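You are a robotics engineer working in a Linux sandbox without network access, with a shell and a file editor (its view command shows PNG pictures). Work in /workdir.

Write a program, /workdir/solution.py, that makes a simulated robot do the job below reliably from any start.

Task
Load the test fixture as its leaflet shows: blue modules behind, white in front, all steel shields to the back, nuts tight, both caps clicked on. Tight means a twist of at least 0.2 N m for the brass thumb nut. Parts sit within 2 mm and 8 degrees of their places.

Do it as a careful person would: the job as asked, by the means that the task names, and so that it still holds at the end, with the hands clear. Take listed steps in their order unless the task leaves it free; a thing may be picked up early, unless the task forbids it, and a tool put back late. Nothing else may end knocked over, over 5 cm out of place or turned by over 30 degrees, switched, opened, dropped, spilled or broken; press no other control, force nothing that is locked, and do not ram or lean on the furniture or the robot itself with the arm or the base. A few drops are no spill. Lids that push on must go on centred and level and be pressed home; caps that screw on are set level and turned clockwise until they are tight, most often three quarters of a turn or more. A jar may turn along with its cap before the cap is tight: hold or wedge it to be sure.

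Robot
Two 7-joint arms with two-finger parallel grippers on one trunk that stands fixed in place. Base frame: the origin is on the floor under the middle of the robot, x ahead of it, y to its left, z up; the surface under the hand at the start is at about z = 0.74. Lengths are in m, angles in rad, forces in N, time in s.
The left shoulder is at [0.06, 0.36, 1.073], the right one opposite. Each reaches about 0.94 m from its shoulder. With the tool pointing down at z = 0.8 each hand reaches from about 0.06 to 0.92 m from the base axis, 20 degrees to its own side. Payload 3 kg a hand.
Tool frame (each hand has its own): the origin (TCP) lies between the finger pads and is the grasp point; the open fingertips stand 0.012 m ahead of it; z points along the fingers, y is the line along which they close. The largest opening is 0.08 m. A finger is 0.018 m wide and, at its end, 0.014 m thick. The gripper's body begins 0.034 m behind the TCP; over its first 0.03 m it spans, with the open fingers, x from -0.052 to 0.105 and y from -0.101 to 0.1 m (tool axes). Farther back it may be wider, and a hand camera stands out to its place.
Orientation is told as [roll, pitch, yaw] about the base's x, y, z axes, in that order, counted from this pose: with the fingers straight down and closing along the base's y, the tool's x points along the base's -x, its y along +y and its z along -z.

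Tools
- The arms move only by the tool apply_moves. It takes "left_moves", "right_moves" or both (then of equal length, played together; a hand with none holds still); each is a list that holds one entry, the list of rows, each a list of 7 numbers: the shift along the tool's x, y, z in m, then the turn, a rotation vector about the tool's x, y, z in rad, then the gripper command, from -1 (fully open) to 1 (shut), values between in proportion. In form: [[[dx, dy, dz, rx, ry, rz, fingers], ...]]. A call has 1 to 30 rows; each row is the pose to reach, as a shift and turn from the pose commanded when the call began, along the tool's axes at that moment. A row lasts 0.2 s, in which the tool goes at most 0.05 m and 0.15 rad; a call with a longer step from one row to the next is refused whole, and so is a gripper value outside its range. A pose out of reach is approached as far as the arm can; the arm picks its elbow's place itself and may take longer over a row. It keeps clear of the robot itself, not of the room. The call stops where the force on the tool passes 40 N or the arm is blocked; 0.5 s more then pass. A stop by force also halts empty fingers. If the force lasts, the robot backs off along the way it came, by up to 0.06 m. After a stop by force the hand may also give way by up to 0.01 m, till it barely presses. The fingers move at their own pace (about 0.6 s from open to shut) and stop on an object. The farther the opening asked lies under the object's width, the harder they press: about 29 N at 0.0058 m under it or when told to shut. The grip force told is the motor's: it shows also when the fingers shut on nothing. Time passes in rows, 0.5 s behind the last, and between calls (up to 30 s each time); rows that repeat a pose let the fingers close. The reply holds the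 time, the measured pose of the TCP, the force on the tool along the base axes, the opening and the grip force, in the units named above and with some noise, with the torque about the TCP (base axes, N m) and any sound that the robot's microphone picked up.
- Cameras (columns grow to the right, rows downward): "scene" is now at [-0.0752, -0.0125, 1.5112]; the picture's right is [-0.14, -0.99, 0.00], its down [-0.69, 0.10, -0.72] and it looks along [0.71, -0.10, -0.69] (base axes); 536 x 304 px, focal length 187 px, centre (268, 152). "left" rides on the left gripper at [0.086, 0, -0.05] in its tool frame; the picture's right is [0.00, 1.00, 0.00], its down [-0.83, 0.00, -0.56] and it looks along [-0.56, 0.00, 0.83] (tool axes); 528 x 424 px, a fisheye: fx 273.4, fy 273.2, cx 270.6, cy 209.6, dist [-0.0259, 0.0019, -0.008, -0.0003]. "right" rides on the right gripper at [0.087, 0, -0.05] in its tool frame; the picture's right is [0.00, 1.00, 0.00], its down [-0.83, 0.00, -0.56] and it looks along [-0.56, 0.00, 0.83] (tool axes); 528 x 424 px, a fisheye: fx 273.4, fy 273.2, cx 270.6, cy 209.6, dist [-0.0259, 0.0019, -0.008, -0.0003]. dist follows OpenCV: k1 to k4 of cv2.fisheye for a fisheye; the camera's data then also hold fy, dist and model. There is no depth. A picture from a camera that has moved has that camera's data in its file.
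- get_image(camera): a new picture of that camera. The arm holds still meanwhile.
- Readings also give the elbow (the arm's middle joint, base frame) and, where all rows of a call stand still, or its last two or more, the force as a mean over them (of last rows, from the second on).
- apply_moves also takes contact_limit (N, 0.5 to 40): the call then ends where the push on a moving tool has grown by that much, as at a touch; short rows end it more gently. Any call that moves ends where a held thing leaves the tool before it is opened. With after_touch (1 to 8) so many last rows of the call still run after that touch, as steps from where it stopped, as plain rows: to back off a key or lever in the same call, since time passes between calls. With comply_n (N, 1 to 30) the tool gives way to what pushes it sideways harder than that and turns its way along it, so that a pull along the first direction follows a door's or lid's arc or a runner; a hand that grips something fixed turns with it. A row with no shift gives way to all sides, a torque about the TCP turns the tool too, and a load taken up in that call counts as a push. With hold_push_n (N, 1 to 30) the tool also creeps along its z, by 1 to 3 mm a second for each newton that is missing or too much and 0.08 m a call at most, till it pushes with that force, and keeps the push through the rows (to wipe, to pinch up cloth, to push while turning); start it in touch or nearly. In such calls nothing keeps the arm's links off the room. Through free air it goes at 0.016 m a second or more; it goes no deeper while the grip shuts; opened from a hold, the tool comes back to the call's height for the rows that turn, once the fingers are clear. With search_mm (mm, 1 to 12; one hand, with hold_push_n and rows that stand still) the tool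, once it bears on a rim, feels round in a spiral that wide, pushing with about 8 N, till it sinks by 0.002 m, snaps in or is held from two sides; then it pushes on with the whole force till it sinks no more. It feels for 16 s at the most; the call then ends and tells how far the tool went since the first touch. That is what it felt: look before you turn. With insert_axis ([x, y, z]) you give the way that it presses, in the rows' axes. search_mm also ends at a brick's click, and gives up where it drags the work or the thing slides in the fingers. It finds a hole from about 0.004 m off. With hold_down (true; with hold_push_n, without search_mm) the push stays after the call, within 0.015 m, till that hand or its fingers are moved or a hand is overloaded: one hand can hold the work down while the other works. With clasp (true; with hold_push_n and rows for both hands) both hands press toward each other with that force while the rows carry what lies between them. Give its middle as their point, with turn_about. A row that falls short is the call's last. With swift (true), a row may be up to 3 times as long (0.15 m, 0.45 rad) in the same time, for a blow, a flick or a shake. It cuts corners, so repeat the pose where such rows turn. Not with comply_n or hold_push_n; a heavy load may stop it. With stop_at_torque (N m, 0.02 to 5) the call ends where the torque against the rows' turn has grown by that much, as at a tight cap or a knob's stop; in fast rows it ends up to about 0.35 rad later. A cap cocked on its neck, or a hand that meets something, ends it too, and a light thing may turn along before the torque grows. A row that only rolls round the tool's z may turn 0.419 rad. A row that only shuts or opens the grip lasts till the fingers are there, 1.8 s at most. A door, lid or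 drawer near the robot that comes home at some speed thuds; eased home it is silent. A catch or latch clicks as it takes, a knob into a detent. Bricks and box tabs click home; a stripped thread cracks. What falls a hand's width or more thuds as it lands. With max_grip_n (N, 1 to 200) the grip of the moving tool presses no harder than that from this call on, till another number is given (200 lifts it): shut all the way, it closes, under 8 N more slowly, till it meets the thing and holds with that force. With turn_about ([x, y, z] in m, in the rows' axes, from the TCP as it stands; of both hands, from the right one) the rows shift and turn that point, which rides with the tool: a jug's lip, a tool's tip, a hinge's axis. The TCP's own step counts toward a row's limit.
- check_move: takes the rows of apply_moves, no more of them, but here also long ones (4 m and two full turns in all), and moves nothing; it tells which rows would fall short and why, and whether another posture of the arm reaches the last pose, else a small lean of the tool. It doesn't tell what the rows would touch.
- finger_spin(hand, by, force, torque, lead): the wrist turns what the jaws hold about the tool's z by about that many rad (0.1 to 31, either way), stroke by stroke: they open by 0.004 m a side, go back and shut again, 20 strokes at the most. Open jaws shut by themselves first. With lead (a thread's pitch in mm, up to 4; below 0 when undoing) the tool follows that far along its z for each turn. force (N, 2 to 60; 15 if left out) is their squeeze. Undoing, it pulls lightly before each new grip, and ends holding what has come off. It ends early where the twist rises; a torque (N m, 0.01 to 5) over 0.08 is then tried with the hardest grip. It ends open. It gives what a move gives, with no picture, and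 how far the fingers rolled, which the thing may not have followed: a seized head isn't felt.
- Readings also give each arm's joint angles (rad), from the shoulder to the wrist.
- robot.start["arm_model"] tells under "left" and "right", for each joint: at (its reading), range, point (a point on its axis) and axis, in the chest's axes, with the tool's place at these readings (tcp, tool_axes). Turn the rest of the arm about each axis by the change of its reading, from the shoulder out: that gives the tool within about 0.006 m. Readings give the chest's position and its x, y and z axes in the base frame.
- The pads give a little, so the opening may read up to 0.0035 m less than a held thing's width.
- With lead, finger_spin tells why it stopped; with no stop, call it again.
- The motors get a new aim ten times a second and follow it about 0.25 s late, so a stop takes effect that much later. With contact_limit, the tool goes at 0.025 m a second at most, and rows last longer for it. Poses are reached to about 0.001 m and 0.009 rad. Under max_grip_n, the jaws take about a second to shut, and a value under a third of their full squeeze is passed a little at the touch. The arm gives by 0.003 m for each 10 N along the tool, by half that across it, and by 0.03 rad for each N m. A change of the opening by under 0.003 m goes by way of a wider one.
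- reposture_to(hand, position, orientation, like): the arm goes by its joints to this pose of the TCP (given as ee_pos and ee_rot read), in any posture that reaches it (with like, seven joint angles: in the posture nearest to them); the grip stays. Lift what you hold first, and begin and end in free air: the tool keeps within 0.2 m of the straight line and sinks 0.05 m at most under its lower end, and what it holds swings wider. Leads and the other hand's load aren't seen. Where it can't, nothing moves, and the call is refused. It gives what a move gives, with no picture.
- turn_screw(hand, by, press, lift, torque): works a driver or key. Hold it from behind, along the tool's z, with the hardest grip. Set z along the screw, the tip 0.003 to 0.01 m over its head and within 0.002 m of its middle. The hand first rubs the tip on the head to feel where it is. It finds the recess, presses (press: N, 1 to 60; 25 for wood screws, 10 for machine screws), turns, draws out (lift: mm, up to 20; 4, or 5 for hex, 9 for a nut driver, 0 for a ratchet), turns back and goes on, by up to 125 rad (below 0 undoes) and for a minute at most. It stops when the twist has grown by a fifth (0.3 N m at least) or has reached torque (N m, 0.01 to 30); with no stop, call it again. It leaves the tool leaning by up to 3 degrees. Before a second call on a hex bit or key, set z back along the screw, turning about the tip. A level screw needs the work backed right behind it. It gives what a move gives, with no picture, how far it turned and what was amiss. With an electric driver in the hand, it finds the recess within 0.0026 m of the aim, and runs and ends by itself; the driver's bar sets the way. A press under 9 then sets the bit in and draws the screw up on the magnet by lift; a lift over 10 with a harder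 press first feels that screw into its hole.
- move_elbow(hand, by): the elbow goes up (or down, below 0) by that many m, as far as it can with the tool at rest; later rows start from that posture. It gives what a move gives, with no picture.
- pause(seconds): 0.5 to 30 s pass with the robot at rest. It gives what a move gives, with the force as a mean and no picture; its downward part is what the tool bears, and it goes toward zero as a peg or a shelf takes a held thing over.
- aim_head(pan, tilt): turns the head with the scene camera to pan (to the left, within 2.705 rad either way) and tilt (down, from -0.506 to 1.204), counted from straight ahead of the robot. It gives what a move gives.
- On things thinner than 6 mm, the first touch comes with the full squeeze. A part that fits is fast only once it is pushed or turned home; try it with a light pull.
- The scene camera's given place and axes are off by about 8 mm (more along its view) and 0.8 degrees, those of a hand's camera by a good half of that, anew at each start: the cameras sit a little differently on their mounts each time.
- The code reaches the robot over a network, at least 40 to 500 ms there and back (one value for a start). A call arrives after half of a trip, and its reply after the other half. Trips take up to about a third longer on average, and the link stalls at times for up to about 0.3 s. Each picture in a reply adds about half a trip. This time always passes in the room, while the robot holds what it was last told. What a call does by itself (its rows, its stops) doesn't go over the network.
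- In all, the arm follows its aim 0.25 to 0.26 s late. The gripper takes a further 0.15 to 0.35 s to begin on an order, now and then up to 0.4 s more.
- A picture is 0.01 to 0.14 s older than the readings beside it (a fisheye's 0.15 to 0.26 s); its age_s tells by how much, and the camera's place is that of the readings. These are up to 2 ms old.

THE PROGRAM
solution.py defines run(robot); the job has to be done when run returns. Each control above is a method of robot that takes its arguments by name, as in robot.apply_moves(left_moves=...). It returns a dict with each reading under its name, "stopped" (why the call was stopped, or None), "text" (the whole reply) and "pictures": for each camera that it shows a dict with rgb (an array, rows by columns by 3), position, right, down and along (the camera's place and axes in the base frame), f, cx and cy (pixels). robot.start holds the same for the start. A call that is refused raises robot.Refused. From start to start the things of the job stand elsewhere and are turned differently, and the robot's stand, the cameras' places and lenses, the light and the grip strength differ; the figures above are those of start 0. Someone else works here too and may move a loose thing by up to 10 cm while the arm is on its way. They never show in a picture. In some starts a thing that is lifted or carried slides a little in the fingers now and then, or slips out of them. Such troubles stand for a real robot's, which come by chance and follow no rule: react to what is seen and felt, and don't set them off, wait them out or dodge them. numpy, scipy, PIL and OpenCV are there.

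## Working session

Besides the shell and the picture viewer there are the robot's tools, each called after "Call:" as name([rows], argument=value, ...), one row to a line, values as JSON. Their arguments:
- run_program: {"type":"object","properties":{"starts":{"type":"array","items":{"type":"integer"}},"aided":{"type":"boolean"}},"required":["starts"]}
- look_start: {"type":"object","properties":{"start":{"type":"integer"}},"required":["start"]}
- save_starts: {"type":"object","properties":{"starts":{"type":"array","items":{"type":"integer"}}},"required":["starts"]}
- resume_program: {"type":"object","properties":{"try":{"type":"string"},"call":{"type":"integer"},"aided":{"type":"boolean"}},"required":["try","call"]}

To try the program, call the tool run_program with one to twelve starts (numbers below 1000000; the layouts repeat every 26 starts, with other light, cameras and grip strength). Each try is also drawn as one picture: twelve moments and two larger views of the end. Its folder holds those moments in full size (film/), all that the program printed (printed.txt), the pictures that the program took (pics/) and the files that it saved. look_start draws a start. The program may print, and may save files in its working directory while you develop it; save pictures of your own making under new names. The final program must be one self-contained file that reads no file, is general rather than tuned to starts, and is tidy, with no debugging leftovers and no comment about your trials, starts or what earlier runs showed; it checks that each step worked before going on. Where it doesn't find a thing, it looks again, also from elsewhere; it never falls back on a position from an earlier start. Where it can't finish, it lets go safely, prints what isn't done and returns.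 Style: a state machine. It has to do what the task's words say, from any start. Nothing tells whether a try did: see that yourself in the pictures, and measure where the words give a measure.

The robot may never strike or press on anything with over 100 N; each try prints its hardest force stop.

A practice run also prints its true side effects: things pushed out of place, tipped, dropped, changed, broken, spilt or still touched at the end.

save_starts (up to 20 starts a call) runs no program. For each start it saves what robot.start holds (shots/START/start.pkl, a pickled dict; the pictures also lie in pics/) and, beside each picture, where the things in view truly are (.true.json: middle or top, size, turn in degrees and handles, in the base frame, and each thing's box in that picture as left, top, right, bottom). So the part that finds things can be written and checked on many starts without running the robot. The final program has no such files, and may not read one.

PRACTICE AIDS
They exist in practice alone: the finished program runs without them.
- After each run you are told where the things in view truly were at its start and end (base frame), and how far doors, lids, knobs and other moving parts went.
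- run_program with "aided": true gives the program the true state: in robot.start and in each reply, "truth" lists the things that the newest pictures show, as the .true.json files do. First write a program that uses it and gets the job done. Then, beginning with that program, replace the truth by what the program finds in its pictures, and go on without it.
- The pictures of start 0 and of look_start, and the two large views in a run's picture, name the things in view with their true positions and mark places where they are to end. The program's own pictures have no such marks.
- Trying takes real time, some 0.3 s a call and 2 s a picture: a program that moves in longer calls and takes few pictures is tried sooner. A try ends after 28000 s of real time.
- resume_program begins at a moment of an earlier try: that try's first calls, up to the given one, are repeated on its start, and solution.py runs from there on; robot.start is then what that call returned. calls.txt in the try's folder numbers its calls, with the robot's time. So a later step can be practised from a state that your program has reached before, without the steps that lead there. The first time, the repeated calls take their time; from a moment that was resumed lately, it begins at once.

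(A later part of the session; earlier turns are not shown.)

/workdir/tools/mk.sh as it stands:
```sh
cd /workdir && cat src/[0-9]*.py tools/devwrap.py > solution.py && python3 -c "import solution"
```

```bash
cd /workdir; cat src/6_plan.py
```

```text
# ------------------------------------------------------------------------------------------- planning

class Carry:
    """One arm takes a part with one grasp to a target: its place (final), a free spot or the other hand (onward)."""

    def __init__(self, arm, grasp, target, final=False, onward=None):
        self.arm, self.target, self.final, self.onward = arm, target, final, onward
        self.grasp, self.width, self.opening = grasp['tool'], grasp['width'], grasp['opening']
        self.rounds = 0        # how often a bar has been lined up

    def similarity(self, grasps):
        """From 0 to 1, how much some grasps are like this carry's."""
        crosswise = dot(grasps[:, :3, 1], self.grasp[:3, 1]) ** 8 * (norm(origin(grasps - self.grasp)) < .015)
        return (crosswise + np.exp(-((grasps - self.grasp) ** 2 @ [10, 10, 10, 2000]).sum(1))) / 2


class Planner:
    """Chooses the next carry for a part. The relief holds everything else."""
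    MAX_LEAN = 61 * DEG
    STAND_OFF = pose(-.06 * Z)      # from a bar that changes hands

    def __init__(self, arms, relief, inset, part):
        self.arms, self.relief, self.inset = arms, relief, inset
        self.kind, self.start, self.tried = part.kind, part.pose, part.tried
        self.room = ndimage.distance_transform_edt(relief.heights < relief.table + 1 * MM) * Relief.CELL

    def costs(self, tools, grasps):
        """What each arm's use of each tool pose costs, in one row; infinite where it can't be used."""
        costs = np.full((len(self.arms), len(tools)), np.inf)
        reach = np.array([arm.reaches(tools) for arm in self.arms]) & (tools[:, 2, 2] < -np.cos(self.MAX_LEAN))
        usable = np.flatnonzero(reach.any(0))
        usable = usable[self.relief.admits(tools[usable], grasps['opening'][usable])]
        tools, grasps = tools[usable], grasps[usable]
        cramped = self.relief.depth(apply(tools, fingers_at(grasps['opening'])) + 5 * MM * Z, True) > 0
        for row, arm in enumerate(self.arms):
            strain = .4 * np.exp(-abs(arm.slack(tools)) / .01) + .2 * (arm.twist(tools) / arm.TWIST_RANGE) ** 2
            costs[row, usable] = np.where(reach[row, usable], grasps['cost'] + strain + .3 * cramped, np.inf)
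        return costs.ravel()

    def picking_costs(self, grasps):
        """The costs of taking the part where it lies: more for grasps like those that failed, less at a bar's low end."""
        extra = 60 * grasps['tool'][:, 1, 3] * self.start[2, 1] + sum(carry.similarity(grasps['tool']) for carry in self.tried)
        return self.costs(self.start @ grasps['tool'], grasps) + np.tile(extra, len(self.arms))

    def free_poses(self, lying, towards):
        """Poses on the bare table for the part as it lies there, those least out of the way first."""
        spots = np.insert(Relief.CELLS[::17, ::17][self.inset[::17, ::17] > .05], 2, self.relief.table, 1)
        spots = spots[np.argsort(norm(spots - origin(self.start)) + norm(spots - towards))]
        poses = (shifted(turns(range(0, 360, 30)), spots[:, None]) @ lying).reshape(-1, 4, 4)
        cells = Relief.index(apply(poses, self.kind.cloud))
        return poses[(self.room[cells].min(1) > (.012 if self.kind.is_bar else .024)) & (self.inset[cells].min(1) > .04)]

    def bring(self, goal):
        """The first carry of the cheapest chain of up to three that ends at the goal."""
        grasps, ends = self.kind.grasps, goal @ self.kind.seatings
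        first = self.picking_costs(grasps)
        last = np.array([self.costs(T @ grasps['tool'], grasps) for T in ends])
        last[:, ~np.tile(grasps['seats'], len(self.arms))] = np.inf
        if self.kind.is_bar:      # the other hand's camera has to get at the bar's free end
            sides = (origin(ends[:, None] @ grasps['tool']) - origin(goal))[..., 1]
            last[np.hstack([arm.sign * sides < 0 for arm in self.arms])] = np.inf
        spots, between, onward = self.free_poses(np.eye(4), origin(goal)), last[:0], last
        detours = 1.4 + np.arange(len(spots)) / 1000 - .1 * spots[:, :3, 0] @ (self.start[:3, 0] + goal[:3, 0])
        while (first + onward).min() > 3.5 + len(between) / 150 and len(between) < min(len(spots), 600):
            between = np.r_[between, [self.costs(T @ grasps['tool'], grasps) for T in spots[len(between):][:75]]]
            for _ in range(2):
                from_spot = (between + onward.min(0)).min(1) + detours[:len(between)]
                onward = np.r_[last, between + from_spot[:, None]]
        if not np.isfinite(first + onward).any():
            return None
        target, arm, grasp = np.unravel_index((first + onward).argmin(), (len(onward), len(self.arms), len(grasps)))
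        return Carry(self.arms[arm], grasps[grasp], np.r_[ends, spots][target], target < len(ends))

    def frame(self, heading):
        """A level frame under the part's middle, turned by so many degrees from the axis about which the part rolls."""
        foot = np.r_[apply(self.start, self.kind.middle)[:2], self.relief.support(apply(self.start, self.kind.cloud))]
        return pose(foot, (heading_of(self.start[:3, :3] @ self.kind.rolls_about) + heading * DEG) * Z)

    def holds(self, headings, offsets):
        """The ways to take the part across its outline, so many mm off its middle: a cost, an arm and a grasp each."""
        grasps = []
        for heading, offset in itertools.product(headings, offsets):
            frame = self.frame(heading)
            section = apply(inv(frame) @ self.start, self.kind.shape.edges[:, 0]) / MM
            section = section[abs(section[:, 0] - offset) < 9]
            if len(section):
                (_, side, base), (_, width, height) = section.min(0), np.ptp(section, axis=0)
                for floor, cost in ((max(2, height / 2 - 9), 0), (max(4.4, height / 2 - 3), .6)):
                    across = grasps_at(offset, side + width / 2, max(base, 0) + floor, [0], width,
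                                       cost=cost + width / 20 + abs(offset) / (max(offsets) + 1))
                    grasps += [(inv(self.start) @ frame @ T, *rest) for T, *rest in across]
        grasps = np.array(grasps, GRASP)
        costs = self.picking_costs(grasps)
        return [(costs[index], self.arms[index // len(grasps)], grasps[index % len(grasps)])
                for index in np.argsort(costs) if np.isfinite(costs[index])]

    def lay_down(self, options):
        """The first carry to a free spot that can be made, given options of an arm, a grasp and how the part is to lie."""
        for arm, grasp, lying in options[:40]:
            targets = self.free_poses(lying, arm.shoulder + .6 * X)[:900]
            costs = self.costs(targets @ grasp['tool'], np.repeat(grasp, len(targets)))
            costs = costs.reshape(len(self.arms), -1)[self.arms.index(arm)] + np.arange(len(targets)) / 1000
            if np.isfinite(costs).any():
                return Carry(arm, grasp, targets[costs.argmin()])
        return None

    def grounded(self, T, grasp):
        """The part turned like T, over the origin and as low over the level 0 as it and the hand can be."""
        hand = apply(T @ grasp['tool'], np.r_[fingers_at(grasp['opening']), PALM]) - 3 * MM * Z
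        return shifted(T, -np.r_[apply(T, self.kind.middle)[:2], np.r_[apply(T, self.kind.corners), hand][:, 2].min()])

    def clear(self):
        """A carry that just gets the part out of a tight spot."""
        holds = self.holds((0, 180), range(-76, 77, 19)) if self.kind.is_bar else self.holds(range(0, 360, 15), (-7, 0, 7))
        return self.lay_down([(arm, grasp, self.grounded(self.start, grasp)) for _, arm, grasp in holds])

    def right(self):
        """A carry that sets a small tipped part down so that it falls the right way up, or one side nearer to that."""
        options = []
        holds = self.holds(range(90, 450, 30 if self.kind.is_round and tilt_of(self.start) > 150 * DEG else 180), [0])
        for (cost, arm, grasp), pitch in itertools.product(holds, range(-45, 31, 15)):
            lying = self.grounded(tool_pose(0 * Z, 0., pitch * DEG) @ inv(grasp['tool']), grasp)
            drop = apply(lying, self.kind.corners)[:, 2].min()
            options.append((cost + RANDOM.uniform(0, .2) + tilt_of(lying) / (10 * DEG) + drop / .025, arm, grasp, lying))
        return self.lay_down([option[1:] for option in sorted(options, key=first_item)])

    def turn_over(self):
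        """A carry that holds a tipped bar out with its top towards the other hand, which is to lay it down upright."""
        deep = np.array([grasp for y in (-76, -38, 38, 76)
                         for grasp in grasps_at(0, y, -2, (90, 270), 2 * self.kind.bounds[1, 0] / MM, 20, abs(y) / 200)], GRASP)
        deep = deep[np.argsort(deep['cost'])]
        for (_, giver, given), heading in itertools.product(self.holds((0, 180), (-76, -38, 38, 76)), (-90, 90)):
            taker = self.arms[giver is self.arms[0]]
            meeting = pose([.6, 0, self.relief.table + .19], -taker.sign * 90 * DEG * X) @ turns(heading)
            if giver.reaches(meeting @ given['tool'], .03):
                hand = KDTree(apply(given['tool'], np.r_[fingers_at(given['opening']), PALM]))
                room = hand.query(apply(deep['tool'], np.r_[fingers_at(deep['opening'][0]), PALM]))[0].min(1)
                usable = deep[taker.reaches(meeting @ deep['tool'] @ self.STAND_OFF, .05) & (room > .05)]
                onward = self.lay_down([(taker, grasp, self.grounded(np.eye(4), grasp)) for grasp in usable])
                if onward:
                    return Carry(giver, given, meeting, onward=onward)
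        return None

    def next_carry(self, goal):
        if tilt_of(self.start) < 45 * DEG:
            return self.bring(goal) or self.clear()
        return (self.turn_over() if self.kind.is_bar else self.right()) or self.clear()

    def can_slide(self, way):
        """Whether the part is free to slide by these shifts, and can be taken after the last."""
        low, high = self.kind.bounds
        track = apply(self.start, fill_boxes([np.array([low + 2.5 * MM, high - 2.5 * MM])], 4 * MM)) + way[:, None]
        if self.relief.depth(track).max() > max(self.relief.depth(track[0]), 0) or self.inset[Relief.index(track[-1])].min() < .02:
            return False
        moved = Planner(self.arms, self.relief, self.inset, Part(self.kind, shifted(self.start, way[-1])))
        return np.isfinite(moved.picking_costs(self.kind.grasps)).any() or bool(moved.clear())

    def shove(self):
        """An arm and the poses in which its shut fingertips push the part towards where it can be taken."""
        for length, turn in itertools.product(np.arange(.03, .28, .03), range(0, 360, 180 if self.kind.is_bar else 30)):
            frame = self.frame(turn)
            if not self.can_slide(np.outer(np.linspace(0, length, 20), frame[:3, 0])):
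                continue
            body = apply(inv(frame) @ self.start, self.kind.cloud)
            rear = body[body[:, 0] < body[:, 0].min() + 6 * MM]
            stroke = np.outer(np.arange(-6 * MM, min(length, .09) + 6 * MM, 5 * MM), X)
            for pitch, aside, heading in itertools.product((0, 15, -15, 30, -30, -45, -60), (0, -6, 6), range(0, 360, 30)):
                tool = tool_pose(0 * Z, heading * DEG, pitch * DEG)
                tips = apply(tool, FINGERS[FINGERS[:, 2] > 0])
                shift = [rear[:, 0].min() - tips[:, 0].max(), rear[:, 1].mean() - tips[:, 1].mean() + aside * MM,
                         rear[:, 2].min() - tips[:, 2].min() + 3.5 * MM]
                tools = frame @ shifted(tool, stroke + shift)
                for arm in self.arms:
                    if arm.reaches(tools).all() and self.relief.admits(tools, 0.).all():
                        return arm, list(tools)
        raise Trouble('no hand can get at the part where it lies')


def route(arm, goal, relief, load):
    """Poses that go straight up, pass over everything with the load (points in the tool's frame) and end over the goal.

    Where that would lead high up or out of reach, they bow towards the robot.
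    """
    straight, options = np.array([arm.aim] + arm.way(arm.aim, goal, step=.013)), []
    hand = np.r_[fingers_at(arm.width), fingers_at(arm.opening), PALM]
    sag = np.outer(np.r_[np.zeros(len(hand)), .06 * norm(load)], Z)
    for bow in np.linspace(0, .25, 6):
        poses = shifted(straight, -np.outer(bow * np.sin(np.linspace(0, np.pi, len(straight))), X))
        points = apply(poses, np.r_[hand, load]) - sag
        rise = np.maximum(relief.depth(points, True) + 12 * MM, relief.table + 28 * MM - points[..., 2].min(1))
        needed = ndimage.maximum_filter1d(poses[:, 2, 3] + np.maximum(rise, 0), 7)
        poses[:, 2, 3] = np.minimum(np.maximum.accumulate(needed), np.maximum.accumulate(needed[::-1])[::-1])
        overreach = max(0, -arm.slack(poses).min())
        options.append((rise.max() + 20 * overreach + bow / 2, poses, rise[0] > 0))
        if overreach < 2 * MM and rise.max() < .12:
            break
    _, poses, starts_low = min(options, key=first_item)
    lift = arm.way(arm.aim, poses[0], .012 if len(load) else .025) if starts_low else []
    return lift + list(poses[:-1:3]) + [poses[-1]]


def viewpoints(arms, target, distance, relief, earlier, avoid=NOTHING):
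    """An arm and two poses side by side from which it sees the target well and unlike the earlier views do."""
    options = []
    for arm, heading, pitch, farther in itertools.product(arms, range(0, 360, 30), (-12, 0, 12, 24), (0, .025, .05, .09)):
        T = arm.viewpoint(target, distance + farther, heading * DEG, pitch * DEG)
        pair = shifted(T, np.outer([-.36, .36], T[:3, 1]) * distance)
        if arm.reaches(pair, .015).all():
            cost = .5 * (arm is not arms[0]) + .2 * abs(arm.twist(T) - arm.twist(arm.aim)) + abs(pitch) / 40 + farther / .08
            cost += sum(max(0, T[:3, 1] @ view.tool[:3, 1] + .3) for view in earlier)
            options.append((cost, arm, sorted(pair, key=lambda U: norm(origin(U) - origin(arm.aim)))))
    for _, arm, pair in sorted(options, key=first_item):
        points = apply(np.array(pair), np.r_[fingers_at(arm.FULL_OPENING), PALM]).reshape(-1, 3)
        if relief.depth(points, True) < -12 * MM and (norm(points[::3, None] - avoid[::3]) > .085).all():
            return arm, pair
    raise Trouble('no camera gets near enough')


def nut_stroke(arms, seat, relief):
    """An arm and the longest run of poses, 3 degrees apart, in which it turns a nut clockwise down onto its seat."""
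    options = []
    for arm, pitch in itertools.product(arms, np.arange(0, 25, 2) * DEG):
        tool = tool_pose(-5 * MM * np.tan(pitch) * X, 0., pitch)
        tool = shifted(tool, (3.8 * MM - apply(tool, FINGERS)[:, 2].min()) * Z)
        poses = shifted(turns(arm.twist(shifted(tool, seat)) / DEG + np.arange(140, -141, -3)) @ tool, seat)
        runs, count = ndimage.label(arm.reaches(poses) & (relief.depth(apply(poses, PALM), True) < -5 * MM))
        options += [((runs == run).sum() - 92 * pitch, arm, poses[runs == run]) for run in range(1, count + 1)]
    if not options:
        raise CannotFinish('a stud is out of reach')
    return max(options, key=first_item)[1:]


class Spanner:
    """Turns a nut with the fingers, stroke by stroke. The open fingers stand round the nut at the stroke's start."""
    OPENING = 36 * MM
    SNUG, TIGHT = .12, .22      # N m
    AMPLE_GRIP = 34             # N

    def __init__(self, arm, stroke):
        self.arm, self.stroke, self.turns, self.weak = arm, list(stroke), 0., False

    def take_hold(self):
        self.arm.grip(0)
        if not 21 * MM < self.arm.width < 29 * MM:
            raise Trouble('the fingers do not find the nut')
        self.weak = self.arm.read('grip_force') < self.AMPLE_GRIP

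    def turn_back(self):
        reached = np.argmax([T[:3, 1] @ self.arm.pose[:3, 1] for T in self.stroke])
        self.turns += max(reached, 15) * 3 / 360
        self.arm.grip(self.OPENING)
        hindered = self.arm.follow(self.stroke[reached::-5] + self.stroke[:1] * 3)
        if hindered:
            raise Trouble(f'the hand stopped as it turned back: {hindered}')

    def turn(self, poses, **options):
        """One stroke and back; tells whether something resisted."""
        self.take_hold()
        stopped = self.arm.follow(poses, free=False, **options)
        self.turn_back()
        return bool(stopped)

    def wrench(self):
        """Turns on in small steps, till the fingers slip round the nut; tells what twist it bore at rest."""
        self.take_hold()
        twists = [0.]
        for T in self.stroke[1:18]:
            stopped = self.arm.follow([T, T], free=False)
            twists = sorted(twists + [self.arm.read('wrist_torque')[2]])[-2:]
            if stopped or twists[0] > 1.7 * self.TIGHT:
                break
        self.turn_back()
        return np.mean(twists)

    def tighten(self):
        """Runs the nut down and tightens it; tells whether it bore enough twist. A weak grip passes on more in brisk strokes."""
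        while self.turns < 12:
            resisted = self.turn(self.stroke[5::5] + self.stroke[-1:], stop_at_torque=self.SNUG)
            if (resisted or self.turns > 7.5) and self.wrench() > self.SNUG:
                for _ in range(6 * self.weak):
                    self.turn(self.stroke[8:25:8], swift=True)
                if self.wrench() > self.TIGHT:
                    return True
        return False
```

```bash
cd /workdir; sed -n 1,250p src/7_job.py
```

```text
# ------------------------------------------------------------------------------------------- the job

CAP_SEAT, NUT_SEAT = 1.3 * MM, 27 * MM          # over the plate
NUT_TRAVEL = 6 * MM                             # from the top of the thread down to the seat


class Place:
    """Where a part belongs on the fixture. A module's place moves with its nest bar, which has some play."""

    def __init__(self, name, kind, position, nest=None):
        self.name, self.kind, self.position, self.nest = f'{name} {kind.name}', kind, np.array(position), nest
        self.part = None
        self.fast = not kind.is_round      # nuts and caps have yet to be made fast
        self.fastenings = 0
        self.done = False
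        self.attempts, self.failed_carries = 0, 0

    def goal(self, fixture):
        if self.nest:
            return self.nest.part.pose @ pose(self.position - self.nest.position)
        return fixture @ pose(self.position)


def leaflet_steps():
    rows = (('back', BACK_ROW), ('front', FRONT_ROW))
    nests = [Place(row, NEST, (x, 0, 0)) for row, x in rows]
    return (nests
            + [Place(f'no. {number}', kind, nest.position + (0, y, 8 * MM), nest)
               for kind, nest in zip((BLUE, WHITE), nests) for number, y in enumerate(POCKETS_Y, 1)]
            + [Place(row, CONTACT, (x, 0, 17 * MM)) for row, x in rows]
            + [Place(f'{row} {side}', NUT, (x, y, NUT_SEAT)) for row, x in rows for side, y in (('right', -STUD_Y), ('left', STUD_Y))]
            + [Place('left', RED, (0, TERMINAL_Y, CAP_SEAT)), Place('right', YELLOW, (0, -TERMINAL_Y, CAP_SEAT))])


class Job:
    """The state machine. Each state is a method that returns the next one."""
    MAX_ATTEMPTS = 24

    def __init__(self, robot):
        self.link = Link(robot)
        self.arms = [Arm(self.link, 'left'), Arm(self.link, 'right')]      # the first is at work, the other waits
        self.places = leaflet_steps()
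        self.fixture, self.inset, self.furniture, self.parts = None, None, [], []
        self.first_views, self.calibrated, self.reviewed = [], False, False
        self.place, self.part, self.carry = self.places[0], None, None
        self.holding, self.in_hand, self.doubted, self.disturbed = False, None, False, False

    def run(self):
        state = self.begin
        while state:
            try:
                state = state() if self.place.attempts < self.MAX_ATTEMPTS else self.finish()
            except (Trouble, self.link.robot.Refused) as trouble:
                print(f'{self.place.name}: {trouble}')
                self.place.attempts += 1
                state = self.recover
            except CannotFinish as reason:
                print(f'Cannot go on: {reason}')
                state = self.finish

    # --- what is known

    @property
    def arm(self):
        return self.arms[0]

    def other_parts(self):
        return [(part.kind.shape, part.pose) for part in self.parts if part is not self.part]

    def seated_parts(self):
        return [place.part for place in self.places if place.part]

    def known(self):
        """All that a picture may show and that is not the part in question."""
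        return [(MARKINGS, self.fixture)] + [thing for thing in self.furniture if thing[0] is LEAFLET] + self.other_parts()

    def table_places(self):
        return Relief.CELLS[::2, ::2][self.inset[::2, ::2] > 4 * MM]

    def sits(self, T):
        """Whether the part in question would sit in its place, lying so. Nuts and caps may still be loose."""
        beside, over = self.part.kind.misfit(T, self.place.goal(self.fixture))
        return beside < 2.8 * MM and over < (11 * MM if self.part.kind.is_round else 2.2 * MM)

    def relief(self, with_part=False):
        if self.fixture is None:
            return Relief(TABLE_Z, [])
        part = [(self.part.kind.shape, self.part.pose)] if with_part and self.part and not self.holding else []
        return Relief(origin(self.fixture)[2] - PLATE_HEIGHT, [(FIXTURE, self.fixture)] + self.furniture + self.other_parts() + part)

    # --- moving and looking

    def travel(self, arm, goal, rest=4, exactly=True):
        carrying = self.holding and arm is self.arm
        load = apply(inv(self.carry.grasp), self.part.kind.cloud) if carrying else NOTHING
        poses = route(arm, goal, self.relief(with_part=True), load)
        stopped = arm.follow(poses + poses[-1:] + arm.way(poses[-1], goal, .02) + [goal] * rest)
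        if self.holding:
            self.check_hold(stopped)
        if stopped and (exactly or stopped != arm.FELL_SHORT):
            raise Trouble(f'the {arm.side} arm stopped: {stopped}')

    def use(self, arm):
        """Makes room for this arm by sending the other one home."""
        self.arms.sort(key=lambda other: other is not arm)
        self.send_home(self.arms[1])

    def send_home(self, arm):
        if norm(origin(arm.aim) - origin(arm.home)) > .03:
            self.travel(arm, arm.home, rest=2)
            if abs(arm.read('joint angles')[2]) > .6:
                arm.unwind()

    def picture_from(self, arm, T):
        self.travel(arm, T, exactly=False)
        return arm.picture()

    def look_at_part(self, earlier):
        """Two pictures of the part, if possible from another side than the earlier ones."""
        kind = self.part.kind
        target, distance = apply(self.part.pose, kind.middle), .18 if kind.is_bar else .125
        arm, pair = viewpoints(self.arms, target, distance, self.relief(with_part=True), earlier)
        self.use(arm)
        return [self.picture_from(arm, T) for T in pair]

    def overview(self):
        """Pictures of the whole table, from a little elsewhere each time."""
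        views, offset = [], RANDOM.uniform(-.02, .02, 3) * (self.place.attempts > 0)
        for arm in list(self.arms):
            self.use(arm)
            arm.opening = arm.FULL_OPENING
            own = [self.picture_from(arm, tool_pose(offset + (x, arm.sign * y - .03, .96)))
                   for x, y in ((.66, .36), (.8, .34), (.76, .1), (.66, .08))]
            arm.balance = colour_balance(own)
            views += own
        return views

    def check_hold(self, stopped):
        if (stopped and 'left the tool' in stopped) or self.arm.width < Arm.EMPTY:
            T = self.arm.pose @ inv(self.carry.grasp)
            cloud = apply(T, self.part.kind.cloud)
            self.part.pose = shifted(T, min(0, self.relief().support(cloud) - cloud[:, 2].min()) * Z)
            self.holding, self.disturbed, self.carry, self.part.tried = False, True, None, []
            raise Trouble('the part slipped out of the fingers')

    def lower(self, goal, push, step=2 * MM):
        """Goes straight down towards the goal, gently; tells how far over it the tool stays."""
        over = shifted(goal, (origin(self.arm.aim) - origin(goal)) * Z)
        stopped = self.arm.follow([over] + self.arm.way(over, goal, step) + [goal], free=False, contact_limit=push)
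        if self.holding:
            self.check_hold(stopped)
        return (origin(self.arm.pose) - origin(goal))[2]

    def reach_round(self, goal):
        if self.lower(goal, push=5, step=3.5 * MM) > 2.5 * MM:
            raise Trouble('the fingers met something on the way down')

    def withdraw(self):
        self.arm.move(shifted(self.arm.aim, .03 * Z), step=.01, free=False)

    def heard_click(self):
        """Whether the last sound of a cap was that of going on."""
        sounds = [sound for sound in self.link.sounds if any(word in sound for word in ('snap', 'click', 'pop'))]
        return bool(sounds) and 'pop' not in sounds[-1]

    def let_go(self):
        self.part.pose = self.arm.pose @ inv(self.carry.grasp)
        self.holding = False
        self.arm.grip(self.carry.width + 7 * MM)
        self.withdraw()

    # --- states: getting to know the table

    def begin(self):
        for arm in self.arms:
            arm.unwind()
        return self.locate

    def locate(self):
        views = self.overview()
        self.fixture, self.inset = find_fixture(views), find_table(views)
        self.furniture = find_furniture(views, self.fixture, self.inset)
        self.first_views = views
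        return self.calibrate

    def calibrate(self):
        views, target, relief = [], apply(self.fixture, 12 * MM * X), self.relief()
        for arm in list(self.arms):
            self.use(arm)
            for distance, heading, pitch in ((.15, 45, 0), (.17, 0, 22), (.13, -5, 5), (.16, -45, 25), (.16, -100, 15),
                                             (.14, -170, 0), (.14, -170, -25)):
                T = arm.viewpoint(target, distance, arm.sign * heading * DEG, pitch * DEG)
                if arm.reaches(T) and relief.depth(apply(T, PALM), True) < -.03:
                    views.append(self.picture_from(arm, T))
        views += [view for view in self.first_views if view.sees(target)]
        self.fixture, quality = calibrate(self.fixture, views, self.arms)
        if quality < .5:
            raise Trouble('the pictures of the fixture do not agree')
        self.calibrated = True
        return self.survey

    def survey(self):
        """Finds all loose parts. One that a close look has left in doubt has to compete with the other sightings."""
        views = self.overview()
        doubtful = [self.part] if self.part and self.part.match < SURE and not self.place.part else []
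        self.parts = [part for part in self.parts if part in [self.part] + self.seated_parts() and part not in doubtful]
        self.part, self.disturbed, self.inset = None, False, find_table(views)
        self.furniture = find_furniture(views, self.fixture, self.inset)
        places, relief = self.table_places(), self.relief()
        for fallen, kind in itertools.product((False, True), (NEST, CONTACT, BLUE, NUT, WHITE, RED, YELLOW)):
            missing = sum(place.kind is kind for place in self.places) - sum(part.kind is kind for part in self.parts)
            if missing:
                sightings = find_parts(kind, views, places, relief, self.known(), missing, fallen)
                sightings += [(part.match, part.pose) for part in doubtful if fallen and part.kind is kind]
                self.parts += [Part(kind, T, match) for match, T in distinct(kind, sightings, places)[:missing]
                               if match > (FAINT if fallen else LIKELY)]
        return self.choose

    # --- states: one part after the other

    def choose(self):
        waiting = [place for place in self.places if not place.done]
        if not waiting:
            return self.finish
        self.place = waiting[0]
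        if self.place.kind is CONTACT and not self.reviewed:
            return self.review
        self.part = self.place.part
        if self.part:
            return self.check
        parts = [part for part in self.parts if part.kind is self.place.kind and part not in self.seated_parts()]
        if not parts:
            self.place.attempts += 5
            raise Trouble('the part is not in sight')
        self.part = min(parts, key=lambda part: norm(origin(part.pose) - origin(self.fixture)) - 10 * origin(part.pose)[2])
        return self.inspect

    def review(self):
        """Has all modules checked once more before the contact bars cover them."""
        self.reviewed = True
        for place in self.places:
            place.done &= not place.nest
        return self.choose

    def inspect(self):
        """Looks closely how the part lies; unless it plainly stands upright where it should, from several sides."""
        part, views = self.part, []
        middles = [apply(part.pose, part.kind.middle)]
```

```bash
cd /workdir; sed -n 251,480p src/7_job.py; cat tools/devwrap.py; cat tools/drops.py
```

```text
        self.place.attempts += .5
        for _ in range(3):
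            views = views[-2:] + self.look_at_part(views)
            part.match, T = find_again(part.kind, part.pose, views, self.table_places(), self.relief(), self.known())
            part.pose = T if part.match > FAINT else part.pose
            middles.append(apply(part.pose, part.kind.middle))
            if norm(middles[-1] - middles[-2]) < .025 and (len(views) > 2 or (part.match > SURE and tilt_of(T) < 1e-4)):
                break
        if part.match < (POSSIBLE if self.place.attempts < self.MAX_ATTEMPTS / 3 else FAINT):
            self.part = None
            raise Trouble('the part is not where it was')
        moved = norm(middles[-1] - middles[0])
        self.doubted &= moved < 1.5 * MM
        if self.disturbed and self.sits(part.pose):
            self.place.part, self.place.fast = part, not part.kind.is_round
        return self.survey if self.disturbed or moved > .025 else self.plan

    def plan(self):
        goal = shifted(self.place.goal(self.fixture), NUT_TRAVEL * Z * (self.part.kind is NUT))
        self.carry = Planner(self.arms, self.relief(), self.inset, self.part).next_carry(goal)
        return self.pick if self.carry else self.shove

    def shove(self):
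        """Pushes a part that no grasp fits to where one does."""
        self.place.attempts += 2
        self.disturbed = True
        arm, poses = Planner(self.arms, self.relief(), self.inset, self.part).shove()
        self.use(arm)
        arm.opening = 0
        self.travel(arm, shifted(poses[0], .024 * Z))
        self.reach_round(poses[0])
        arm.follow(poses, free=False, contact_limit=8)
        self.part.pose = shifted(self.part.pose, (origin(arm.pose) - origin(poses[0])) * [1, 1, 0])
        self.withdraw()
        return self.inspect

    def pick(self):
        carry, kind, T = self.carry, self.part.kind, self.part.pose
        self.use(carry.arm)
        self.arm.opening = carry.opening
        self.travel(self.arm, shifted(T @ carry.grasp, .024 * Z))
        view = self.arm.picture()
        seen = fit(kind.shape, T, [view], freedom(2, 2), self.known())
        pixels_off = norm(view.project(origin(seen)) - view.project(origin(T)))
        if not self.doubted and (pixels_off > 5 or resemblance(kind, seen, [view], self.known()) < POSSIBLE):
            self.doubted = True
            raise Trouble('the part seems to have been moved')
        self.doubted = False
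        self.reach_round(T @ carry.grasp)
        self.arm.grip(0)
        if not (carry.width - 3 * MM if carry.final else Arm.EMPTY) < self.arm.width < carry.width + 3 * MM:
            raise Trouble('the fingers did not close on the part as planned')
        offset = origin(inv(carry.grasp) @ inv(T) @ self.arm.pose)
        carry.grasp = carry.grasp @ pose(offset * [1, 0, 1])
        self.holding = True
        if carry.final and not kind.is_bar:
            self.in_hand = self.arm.picture()
        return self.transport

    def transport(self):
        kind, over = self.part.kind, self.carry.target @ self.carry.grasp
        if self.carry.onward:
            self.travel(self.arm, over)
            return self.hand_over
        if not self.carry.final:
            self.travel(self.arm, shifted(over, 12 * MM * Z), rest=2)
            return self.set_down
        self.travel(self.arm, shifted(over, (kind.entry + (17 * MM if kind.is_bar else 5 * MM)) * Z))
        return self.align if kind.is_bar else self.check_grasp

    def hand_over(self):
        """The other hand takes the bar from its top side. Whichever hand doesn't have it then goes home."""
        (giver, taker), onward, back = self.arms, self.carry.onward, Planner.STAND_OFF
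        taker.opening = onward.opening
        self.travel(taker, self.carry.target @ onward.grasp @ back)
        T = free_pose(self.part.kind, giver.pose @ inv(self.carry.grasp), [giver.picture(), taker.picture()], ())
        hindered = taker.move(T @ onward.grasp @ back) or taker.move(T @ onward.grasp, step=.005, rest=1, contact_limit=5)
        if not hindered:
            taker.grip(0)
        if abs(taker.width - onward.width) < 4 * MM:
            self.arms.reverse()
            self.carry, self.part.pose = onward, onward.target
        free = self.arms[1]
        free.grip(free.width + 20 * MM)
        free.move(free.aim @ back, step=.015, rest=1)
        self.send_home(free)
        if free is taker:
            raise Trouble('the other hand did not get hold of the bar')
        return self.transport

    def set_down(self):
        self.lower(self.carry.target @ self.carry.grasp, push=6)
        self.let_go()
        self.carry, self.part.tried = None, []
        return self.inspect

    def check_grasp(self):
        slid = slide_between(self.in_hand, self.arm.picture(), self.part.kind, inv(self.carry.grasp), self.other_parts())
        if slid > 3.5 + 2 * self.place.failed_carries:
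            raise Trouble('the part has slid in the fingers')
        return self.insert

    def align(self):
        """Measures how the bar hangs in the hand, with the other hand's camera at its far end."""
        kind, believed = self.part.kind, self.arm.pose @ inv(self.carry.grasp)
        ends = apply(believed, np.outer([-1, 1], STUD_Y * Y) + kind.middle)
        far_end = ends[norm(ends - origin(self.arm.pose)).argmax()]
        other, pair = viewpoints(self.arms[1:], far_end, .14, self.relief(), [], apply(self.arm.pose, PALM))
        views = [self.picture_from(other, U) for U in pair]
        self.send_home(other)
        views.append(self.arm.picture())
        self.check_hold(None)
        T = hanging_pose(kind, believed, self.arm.pose, views)
        match = resemblance(kind, T, views, ())
        self.carry.grasp = inv(T) @ self.arm.pose
        tool = self.carry.target @ self.carry.grasp
        if match < POSSIBLE or not (self.arm.reaches(tool, 2 * MM) and self.relief().admits(shifted(tool, 2 * MM * Z), self.carry.opening)):
            raise Trouble('the bar has slid in the fingers')
        self.carry.rounds += 1
        swung = norm(apply(T, kind.corners) - apply(believed, kind.corners)).max()
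        return self.transport if swung > 9 * MM and self.carry.rounds < 3 else self.insert

    def insert(self):
        """Lowers the part into its place. Where it catches, the next try goes where it has not been yet."""
        kind, tool = self.part.kind, self.carry.target @ self.carry.grasp
        offsets = grid(np.linspace(-2, 2, 11), np.linspace(-2, 2, 11), [0]).reshape(-1, 3) * MM
        promise = np.exp(-(norm(offsets) / (1.6 * MM)) ** 2)
        self.link.sounds.clear()
        for _ in range(1 if kind.is_bar else 6):
            aim = shifted(tool, offsets[promise.argmax()])
            self.check_hold(self.arm.move(shifted(aim, kind.entry * Z), step=.006, rest=4))
            short = self.lower(shifted(aim, -kind.press * Z), kind.push) - kind.press
            if kind.slack < short < kind.entry / 2:
                short = self.lower(shifted(aim, -kind.press * Z), 1.5 * kind.push) - kind.press
            if short < kind.slack:
                self.let_go()
                self.place.part, self.part.pose = self.part, self.carry.target
                self.place.fast = self.heard_click() if kind in (RED, YELLOW) else kind is not NUT
                return self.check
            promise *= 1 - .9 * np.exp(-(norm((offsets + origin(tool) - origin(self.arm.pose))[:, :2]) / MM) ** 2)
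        if kind.is_bar and self.carry.rounds < 4:
            return self.transport
        raise Trouble('the part does not go in')

    def check(self):
        """Looks whether the part sits in its place; if it seems not to, also from elsewhere."""
        place, kind, views = self.place, self.part.kind, []
        for _ in range(2):
            views += self.look_at_part(views)
            if place.nest:
                nest = place.nest.part
                nest.pose = fit(NEST.shape, nest.pose, views, freedom(.4, .4, yaw=.1), self.known())
            goal = place.goal(self.fixture)
            match, T = max((seated_pose(kind, shifted(goal, rise * Z), views, self.known())
                            for rise in ((0, NUT_TRAVEL / 2, NUT_TRAVEL) if kind.is_round else (0,))), key=first_item)
            if match > POSSIBLE and self.sits(T):
                self.part.pose = T if kind.is_round else flat_pose(apply(T, kind.middle), goal[2, 3], T)
                place.fast &= kind.misfit(T, goal)[1] < 2.5 * MM
                return self.tick_off if place.fast or place.fastenings == 2 else self.fasten
        place.part = None
        raise Trouble('the part does not sit in its place')

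    def fasten(self):
        self.place.fast = self.tighten_nut() if self.part.kind is NUT else self.press_cap()
        self.place.fastenings += 1
        self.withdraw()
        return self.check

    def tighten_nut(self):
        arm, stroke = nut_stroke(self.arms, origin(self.place.goal(self.fixture)), self.relief())
        self.use(arm)
        arm.opening = Spanner.OPENING
        self.travel(arm, shifted(stroke[0], .022 * Z))
        self.reach_round(stroke[0])
        return Spanner(arm, stroke).tighten()

    def press_cap(self):
        """Presses the cap home with the tips of the shut fingers."""
        top = self.part.kind.bounds[1, 2] + FINGERS[:, 2].max()
        tool = tool_pose(apply(self.place.goal(self.fixture), top * Z))
        self.use(self.arm if self.arm.reaches(tool) else self.arms[1])
        self.arm.opening = 0
        self.travel(self.arm, shifted(tool, .02 * Z))
        self.lower(shifted(tool, -(7.5 + 2.5 * self.place.fastenings) * MM * Z), push=25)
        return self.heard_click()

    def tick_off(self):
        self.place.done, self.carry = True, None
        return self.choose

    # --- states: when something went wrong, and the end

    def recover(self):
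        if self.holding:
            self.send_home(self.arms[1])
            self.put_back()
        elif self.arm.opening == 0:
            self.arm.grip(max(self.arm.width + 10 * MM, 20 * MM))
        if self.carry:
            self.part.tried.append(self.carry)
            self.carry = None
            self.place.failed_carries += 1
            self.disturbed |= self.place.failed_carries % 3 == 0
        if not self.calibrated:
            return self.locate
        if not self.part:
            return self.survey
        return self.check if self.place.part else self.inspect

    def put_back(self):
        tool = self.part.pose @ self.carry.grasp
        self.travel(self.arm, shifted(tool, 12 * MM * Z), rest=2)
        self.lower(tool, push=6)
        self.let_go()

    def finish(self):
        for step in (lambda: self.holding and self.put_back(), lambda: self.arm.grip(self.arm.width + 10 * MM),
                     lambda: self.send_home(self.arms[1]), lambda: self.send_home(self.arm)):
            try:
                step()
            except (Trouble, self.link.robot.Refused) as trouble:
                print(f'While clearing the hands: {trouble}')
        waiting = [place.name for place in self.places if not (place.done and place.fast)]
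        print(f'Not done: {", ".join(waiting)}.' if waiting else 'The fixture is loaded.')


def run(robot):
    Job(robot).run()


# ---- development wrapper
import pickle as _pk, sys as _sys, time as _time, traceback as _tb
np.set_printoptions(precision=1, suppress=True, linewidth=200)
class _Rec:
    def __init__(s, robot):
        s._r = robot; s.Refused = robot.Refused; s._f = open('replies.pkl', 'wb'); s.n = 0; s.truth = None
        s.start = robot.start if 'left_ee_pos' in robot.start else robot.pause(seconds=.5)
        _pk.dump(('start', {}, dict(s.start)), s._f); s.last = s.start
    def __getattr__(s, name):
        def f(**kw):
            r = getattr(s._r, name)(**kw); s.n += 1; s.last = r
            if name == 'get_image': s.truth = r.get('truth')
            if (r.get('stopped') and 'torque g' not in r['stopped']) or r.get('heard'): print('      #%d' % s.n, (r.get('stopped') or '')[:44], r.get('heard') or '', *[r.get(k[:-5] + 'wrist_force') for k in kw if k.endswith('moves')])
            _pk.dump((name, kw, {k: v for k, v in r.items() if k != 'text'}), s._f); s._f.flush(); return r
        return f
_K = dict(NEST=NEST, CONTACT=CONTACT, BLUE=BLUE, WHITE=WHITE, NUT=NUT, RED=RED, YELLOW=YELLOW); _N = {id(v): k for k, v in _K.items()}
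def _dump(j):
    ix = lambda p: j.parts.index(p) if p in j.parts else None
    return dict(fixture=j.fixture, fur=[(s is LEAFLET, T) for s, T in j.furniture], parts=[(_N[id(p.kind)], p.pose) for p in j.parts], part=ix(j.part), flags=dict(reviewed=j.reviewed, calibrated=j.calibrated, holding=j.holding),
                places=[{k: (ix(v) if k == 'part' else v) for k, v in p.__dict__.items() if k not in ('kind', 'nest', 'tried')} for p in j.places], place=j.places.index(j.place), arms=[(a.side, a.mount, a.balance, a.opening, a.aim) for a in j.arms],
                carry=j.carry and {k: (v.side if k == 'arm' else v) for k, v in j.carry.__dict__.items() if k != 'onward'})
def _load(j, d, inset):
    j.fixture = d['fixture']; j.furniture = [(LEAFLET if l else TRAY, T) for l, T in d['fur']]; j.parts = [Part(_K[k], T) for k, T in d['parts']]; get = lambda i: None if i is None else j.parts[i]; j.part = get(d['part'])
    for p, q in zip(j.places, d['places']): p.__dict__.update(q); p.part = get(p.part)
    j.place = j.places[d['place']]; A = {a.side: a for a in j.arms}; j.arms = [A[a[0]] for a in d['arms']]; j.inset = inset; j.__dict__.update(d['flags'])
    for a, q in zip(j.arms, d['arms']): a.mount, a.balance, a.opening, a.aim = q[1:]
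    if d['carry']: j.carry = Carry.__new__(Carry); j.carry.__dict__.update(d['carry']); j.carry.arm = A[j.carry.arm]
def _true(kind, T):
    c = apply(T, kind.middle); L = [t for t in REC.truth or [] if all(w in t['name'] for w in kind.name.split()) and norm(np.array(t['centre']) - c) < .03]
    return 'at %s yaw %.1f tilt %.1f' % (c * 1e3, heading_of(T[:3, 0]) / DEG, tilt_of(T) / DEG) + ''.join(' TRUE%s y%.0f t%.0f' % ((np.array(t['centre']) - c) * 1e3, t['yaw'] + 90, t['tilt']) for t in L)
def _wrap(name):
    f = getattr(Job, name)
    def g(j):
        n = REC.n; part = j.part; t = _time.process_time(); fr = []
        try: _SF.write(_pk.dumps((n, name, _dump(j)))); _SF.flush()
        except Exception as e: print('  dump failed', e)
        def tr(frame, ev, arg): fr.append(frame); _sys.settrace(None)
        try:
            _sys.settrace(tr); return f(j)
        finally:
            L = fr[0].f_locals
            o = ['%s=%.2f' % (k, L[k] * m) for k, m in (('match', 1), ('pixels_off', 1), ('slid', 1), ('short', 1e3), ('beside', 1e3), ('over', 1e3)) if k in L and np.ndim(L[k]) == 0 and name != 'survey']
            if name in ('insert', 'check') and L.get('_'): o.append('TRIES %d' % (L['_'] + 1))
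            if name == 'tick_off': print(j.place.name, 'done')
            if name == 'shove' and 'poses' in L: o.append('%s %s %s' % (j.arm.side, origin(L['poses'][0]) * 1e3, origin(L['poses'][-1]) * 1e3))
            if name == 'fasten': o.append(str(j.place.fast))
            if name == 'inspect': o.append('match=%.2f looks %d' % (part.match, L['_'] + 1))
            if name == 'check' and 'T' in L: o.append('beside=%.2f over=%.2f' % tuple(np.array(part.kind.misfit(L['T'], L['goal'])) * 1e3))
            if name == 'hand_over' and 'T' in L: o.append(_true(part.kind, L['T']))
            if name in ('inspect', 'check') and part: o.append(_true(part.kind, part.pose))
            if name in ('align', 'check_grasp') and j.carry: o.append(_true(part.kind, j.arm.pose @ inv(j.carry.grasp)))
            if name == 'pick': o.append('w %.1f g %.0f' % (j.arm.width * 1e3, j.arm.read('grip_force')))
            if name == 'calibrate': o.append('%s %.1f' % (origin(j.fixture) * 1e3, heading_of(j.fixture[:3, 0]) * 1e3))
            if name == 'survey': o.append(' '.join(_N[id(p.kind)][:2] + ('!' if tilt_of(p.pose) > .01 else '') for p in j.parts if p not in j.seated_parts()) + ' fur %d' % len(j.furniture)); np.save('inset.npy', j.inset.astype(np.float16))
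            if name == 'plan' and j.carry:
                c = j.carry; G = c.grasp; o.append('%s %s head %.0f z %s at %s -> %s %.0f' % (c.arm.side, 'final' if c.final else 'over' if c.onward else 'via', heading_of((part.pose @ G)[:3, 1]) / DEG - 90, np.arcsin(G[:2, 2] * .99999) / DEG, origin(G) * 1e3, origin(c.target)[:2] * 1e3, heading_of(c.target[:3, 0]) / DEG))
            if o: print('  #%d-%d t%.0f c%.0f %s' % (n, REC.n, j.link.readings['time_s'], _time.process_time() - t, name), *o)
    setattr(Job, name, g)
_run = run
def run(robot):
    global REC, _SF
    for _n in 'begin locate calibrate survey choose inspect plan shove pick transport hand_over set_down check_grasp align insert check fasten recover review tick_off'.split():
        if hasattr(Job, _n): _wrap(_n)
    _t, _u, _w = Spanner.tighten, Spanner.turn, Spanner.wrench
    def turn(s, poses, **kw):
        r = _u(s, poses, **kw); s.log.append('rW'['swift' in kw] + '!' * r); return r
    def wrench(s):
        r = _w(s); s.log.append('w%.0f' % (100 * r)); return r
    Spanner.wrench = wrench
    def tighten(s):
        s.log = []
        try: return _t(s)
        finally: print('    tighten', s.arm.side, len(s.stroke) * 3, 'turns %.1f' % s.turns, *[x for x in s.log if x[0] != 'r' or '!' in x])
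    Spanner.tighten, Spanner.turn = tighten, turn
    REC = _Rec(robot); _SF = open('states.pkl', 'wb'); out = _sys.stdout; _sys.stdout = open('log.txt', 'w', buffering=1)
    try: _run(REC)
    except Exception: print(_tb.format_exc())
    finally: print('cpu', round(_time.process_time()), 'calls', REC.n); _sys.stdout = out

# ---- practice: a short job with deliberate drops
_steps = leaflet_steps
def leaflet_steps():
    P = _steps(); keep = ['back nest bar', 'front nest bar', 'no. 3 blue module', 'no. 4 blue module', 'no. 2 white module', 'back contact bar', 'back left thumb nut', 'left red cap']
    for p in P:
        if p.name not in keep: p.done = p.fast = True
    return P
_transport, _choose, _run2 = Job.transport, Job.choose, run
def choose(j):
    j.reviewed = True; r = _choose(j)
    if j.place.kind is NUT and not j.place.part and not j.place.attempts:
        j.part = max([p for p in j.parts if p.kind is NUT and p not in j.seated_parts()], key=lambda p: p.pose[1, 3])
    return r
def transport(j):
    if not DROP or getattr(j.place, 'dropped', 0) or j.place.name == 'back nest bar' or not (j.carry.final or RND.random() < .3): return _transport(j)
    j.place.dropped = 1; kind = j.part.kind
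    poses = route(j.arm, shifted(j.carry.target @ j.carry.grasp, (kind.entry + .012) * Z), j.relief(), apply(inv(j.carry.grasp), kind.cloud))
    k = max(2, int(len(poses) * RND.uniform(.3, 1.))); j.arm.follow(poses[:k]); tip = RND.random() < .4
    if tip:
        T = shifted(j.arm.aim, .03 * Z); U = T @ pose(turn=(X * 50 if kind is CONTACT else Y * 55) * DEG)
        if j.arm.slack(U) > 0 and j.relief().depth(apply(U, PALM), True) < -.01: j.arm.follow([T, U, U])
        else: tip = False
    j.arm.opening = j.carry.opening; j.arm.follow([j.arm.aim] * 3 + ([] if tip else poses[k:k + 2])); j.arm.grip(0)
    print('DROP', j.place.name, 'tip' * tip, origin(j.arm.pose) * 1e3)
    j.check_hold('left the tool')
Job.transport, Job.choose = transport, choose
def run(robot):
    global DROP, RND
    sig = [round(x, 3) for x in robot.start['pictures']['scene']['position']]
    DROP = sig not in NODROP; RND = np.random.default_rng(int(abs(sum(robot.start['pictures']['scene']['position'])) * 1e5))
    _run2(robot)
```

```bash
cd /workdir; sh tools/mk.sh && timeout 500 python3 tools/mock.py 2>&1 | tail -5; tail -8 /tmp/mock/log.txt | cut -c1-200; grep -c Traceback /tmp/mock/log.txt; diff -r /tmp/src_038 src | head -220
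```

```text
  #815-819 t1614 c0 check match=0.90 beside=0.00 over=0.00 at [ 732.5 -105.7  766.3] yaw 0.0 tilt 0.0
  #819-822 t1624 c0 fasten False
  #822-826 t1629 c0 check match=0.90 beside=0.00 over=0.00 at [ 732.5 -105.7  766.3] yaw 0.0 tilt 0.0
  #826-829 t1638 c0 fasten False
  #829-833 t1643 c0 check match=0.90 beside=0.00 over=0.00 at [ 732.5 -105.7  766.3] yaw 0.0 tilt 0.0
right yellow cap done
Not done: left red cap, right yellow cap.
cpu 49 calls 835
0
diff -r /tmp/src_038/4_kinds.py src/4_kinds.py
34c34
<     for heading, pitch in itertools.product(headings, range(-45, 31, 5)):
---
>     for heading, pitch in itertools.product(headings, range(-60, 31, 5)):
38c38,39
<         grasps.append((T, width * MM, (width + play) * MM, cost + .3 * (pitch / 45) ** 2, abs(pitch) in seats))
---
>         lean_cost = .3 * (pitch / 45) ** 2 + max(0, abs(pitch) - 45) / 5
>         grasps.append((T, width * MM, (width + play) * MM, cost + lean_cost, abs(pitch) in seats))
103a105,108
>     def shows_yaw(self, rest):
>         """Whether the part looks different as it is turned about the vertical, lying on this side."""
>         return not self.is_round or abs(rest[2, 2]) < .5
> 
126a132,139
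> 
> 
> class Part:
>     """A part, with its pose as last seen and how plausible that was."""
> 
>     def __init__(self, kind, T, match=0.):
>         self.kind, self.pose, self.match = kind, T, match
>         self.tried = []      # the carries that failed from where it lies
diff -r /tmp/src_038/5_search.py src/5_search.py
152,155c152,157
< def level_pose(kind, T, views, relief, blockers):
<     """The best pose near T in which the part stands upright on what is under it."""
<     T = flat_pose(origin(T), relief.support(apply(T, kind.cloud)), T)
<     return fit(kind.shape, T, views, freedom(2, 2, yaw=0 if kind.is_round else .7 if kind.is_bar else 6), blockers)
---
> def resting_pose(kind, T, views, relief, blockers):
>     """The best pose near T in which the part rests squarely on what is under it."""
>     sides = [(U @ inv(rest), rest) for U in T @ kind.seatings for rest in kind.rests]
>     foot, rest = min(sides, key=lambda side: round(tilt_of(side[0]), 4))
>     T = flat_pose(origin(foot), relief.support(apply(T, kind.cloud)), foot) @ rest
>     return fit(kind.shape, T, views, freedom(2, 2, yaw=kind.shows_yaw(rest) * (.7 if kind.is_bar else 6)), blockers)
182c184
<         turnable = not kind.is_round or abs(rest[2, 2]) < .5
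---
>         turnable = kind.shows_yaw(rest)
193,194c195,196
<                 if loose and tilt_of(poses[0]) < 20 * DEG:
<                     poses.append(level_pose(kind, poses[0], near, relief, blockers))
---
>                 if loose:
>                     poses.append(resting_pose(kind, poses[0], near, relief, blockers))
229c231
<     sightings = [rated(level_pose(kind, believed, views, relief, known))]
---
>     sightings = [rated(resting_pose(kind, believed, views, relief, known))]
237c239
<             sightings.append(rated(level_pose(kind, best()[1], views, relief, known)))
---
>             sightings.append(rated(resting_pose(kind, best()[1], views, relief, known)))
diff -r /tmp/src_038/6_plan.py src/6_plan.py
21c21
<     MAX_LEAN = 47 * DEG
---
>     MAX_LEAN = 61 * DEG
76,77c76,79
<     def holds(self, headings, offsets):
<         """The ways to take the part across its outline as it lies, cheapest first: each a cost, an arm and a grasp.
---
>     def frame(self, heading):
>         """A level frame under the part's middle, turned by so many degrees from the axis about which the part rolls."""
>         foot = np.r_[apply(self.start, self.kind.middle)[:2], self.relief.support(apply(self.start, self.kind.cloud))]
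>         return pose(foot, (heading_of(self.start[:3, :3] @ self.kind.rolls_about) + heading * DEG) * Z)
79,82c81,83
<         The headings count from the axis about which it rolls, the offsets (mm) from its middle.
<         """
<         body, grasps = apply(self.start, self.kind.shape.edges[:, 0]), []
<         foot = np.r_[apply(self.start, self.kind.middle)[:2], self.relief.support(body)]
---
>     def holds(self, headings, offsets):
>         """The ways to take the part across its outline, so many mm off its middle: a cost, an arm and a grasp each."""
>         grasps = []
84,85c85,86
<             frame = pose(foot, (heading_of(self.start[:3, :3] @ self.kind.rolls_about) + heading * DEG) * Z)
<             section = apply(inv(frame), body) / MM
---
>             frame = self.frame(heading)
>             section = apply(inv(frame) @ self.start, self.kind.shape.edges[:, 0]) / MM
149a151,179
>     def can_slide(self, way):
>         """Whether the part is free to slide by these shifts, and can be taken after the last."""
>         low, high = self.kind.bounds
>         track = apply(self.start, fill_boxes([np.array([low + 2.5 * MM, high - 2.5 * MM])], 4 * MM)) + way[:, None]
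>         if self.relief.depth(track).max() > max(self.relief.depth(track[0]), 0) or self.inset[Relief.index(track[-1])].min() < .02:
>             return False
>         moved = Planner(self.arms, self.relief, self.inset, Part(self.kind, shifted(self.start, way[-1])))
>         return np.isfinite(moved.picking_costs(self.kind.grasps)).any() or bool(moved.clear())
> 
>     def shove(self):
>         """An arm and the poses in which its shut fingertips push the part towards where it can be taken."""
>         for length, turn in itertools.product(np.arange(.03, .28, .03), range(0, 360, 180 if self.kind.is_bar else 30)):
>             frame = self.frame(turn)
>             if not self.can_slide(np.outer(np.linspace(0, length, 20), frame[:3, 0])):
>                 continue
>             body = apply(inv(frame) @ self.start, self.kind.cloud)
>             rear = body[body[:, 0] < body[:, 0].min() + 6 * MM]
>             stroke = np.outer(np.arange(-6 * MM, min(length, .09) + 6 * MM, 5 * MM), X)
>             for pitch, aside, heading in itertools.product((0, 15, -15, 30, -30, -45, -60), (0, -6, 6), range(0, 360, 30)):
>                 tool = tool_pose(0 * Z, heading * DEG, pitch * DEG)
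>                 tips = apply(tool, FINGERS[FINGERS[:, 2] > 0])
>                 shift = [rear[:, 0].min() - tips[:, 0].max(), rear[:, 1].mean() - tips[:, 1].mean() + aside * MM,
>                          rear[:, 2].min() - tips[:, 2].min() + 3.5 * MM]
>                 tools = frame @ shifted(tool, stroke + shift)
>                 for arm in self.arms:
>                     if arm.reaches(tools).all() and self.relief.admits(tools, 0.).all():
>                         return arm, list(tools)
>         raise Trouble('no hand can get at the part where it lies')
> 
209c239
<     AMPLE_GRIP = 27             # N
---
>     AMPLE_GRIP = 34             # N
diff -r /tmp/src_038/7_job.py src/7_job.py
9,16d8
< class Part:
<     """A part, with its pose as last seen and how plausible that was."""
< 
<     def __init__(self, kind, T, match=0.):
<         self.kind, self.pose, self.match = kind, T, match
<         self.tried = []      # the carries that failed from where it lies
< 
< 
179c171
<         self.arm.grip(self.carry.opening)
---
>         self.arm.grip(self.carry.width + 7 * MM)
267c259
<         if part.match < POSSIBLE:
---
>         if part.match < (POSSIBLE if self.place.attempts < self.MAX_ATTEMPTS / 3 else FAINT):
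279,282c271,285
<         if not self.carry:
<             self.place.attempts, self.disturbed = self.place.attempts + 3, True
<             raise Trouble('no hand can take the part where it lies')
<         return self.pick
---
>         return self.pick if self.carry else self.shove
> 
>     def shove(self):
>         """Pushes a part that no grasp fits to where one does."""
>         self.place.attempts += 2
>         self.disturbed = True
>         arm, poses = Planner(self.arms, self.relief(), self.inset, self.part).shove()
>         self.use(arm)
>         arm.opening = 0
>         self.travel(arm, shifted(poses[0], .024 * Z))
>         self.reach_round(poses[0])
>         arm.follow(poses, free=False, contact_limit=8)
>         self.part.pose = shifted(self.part.pose, (origin(arm.pose) - origin(poses[0])) * [1, 1, 0])
>         self.withdraw()
>         return self.inspect
```

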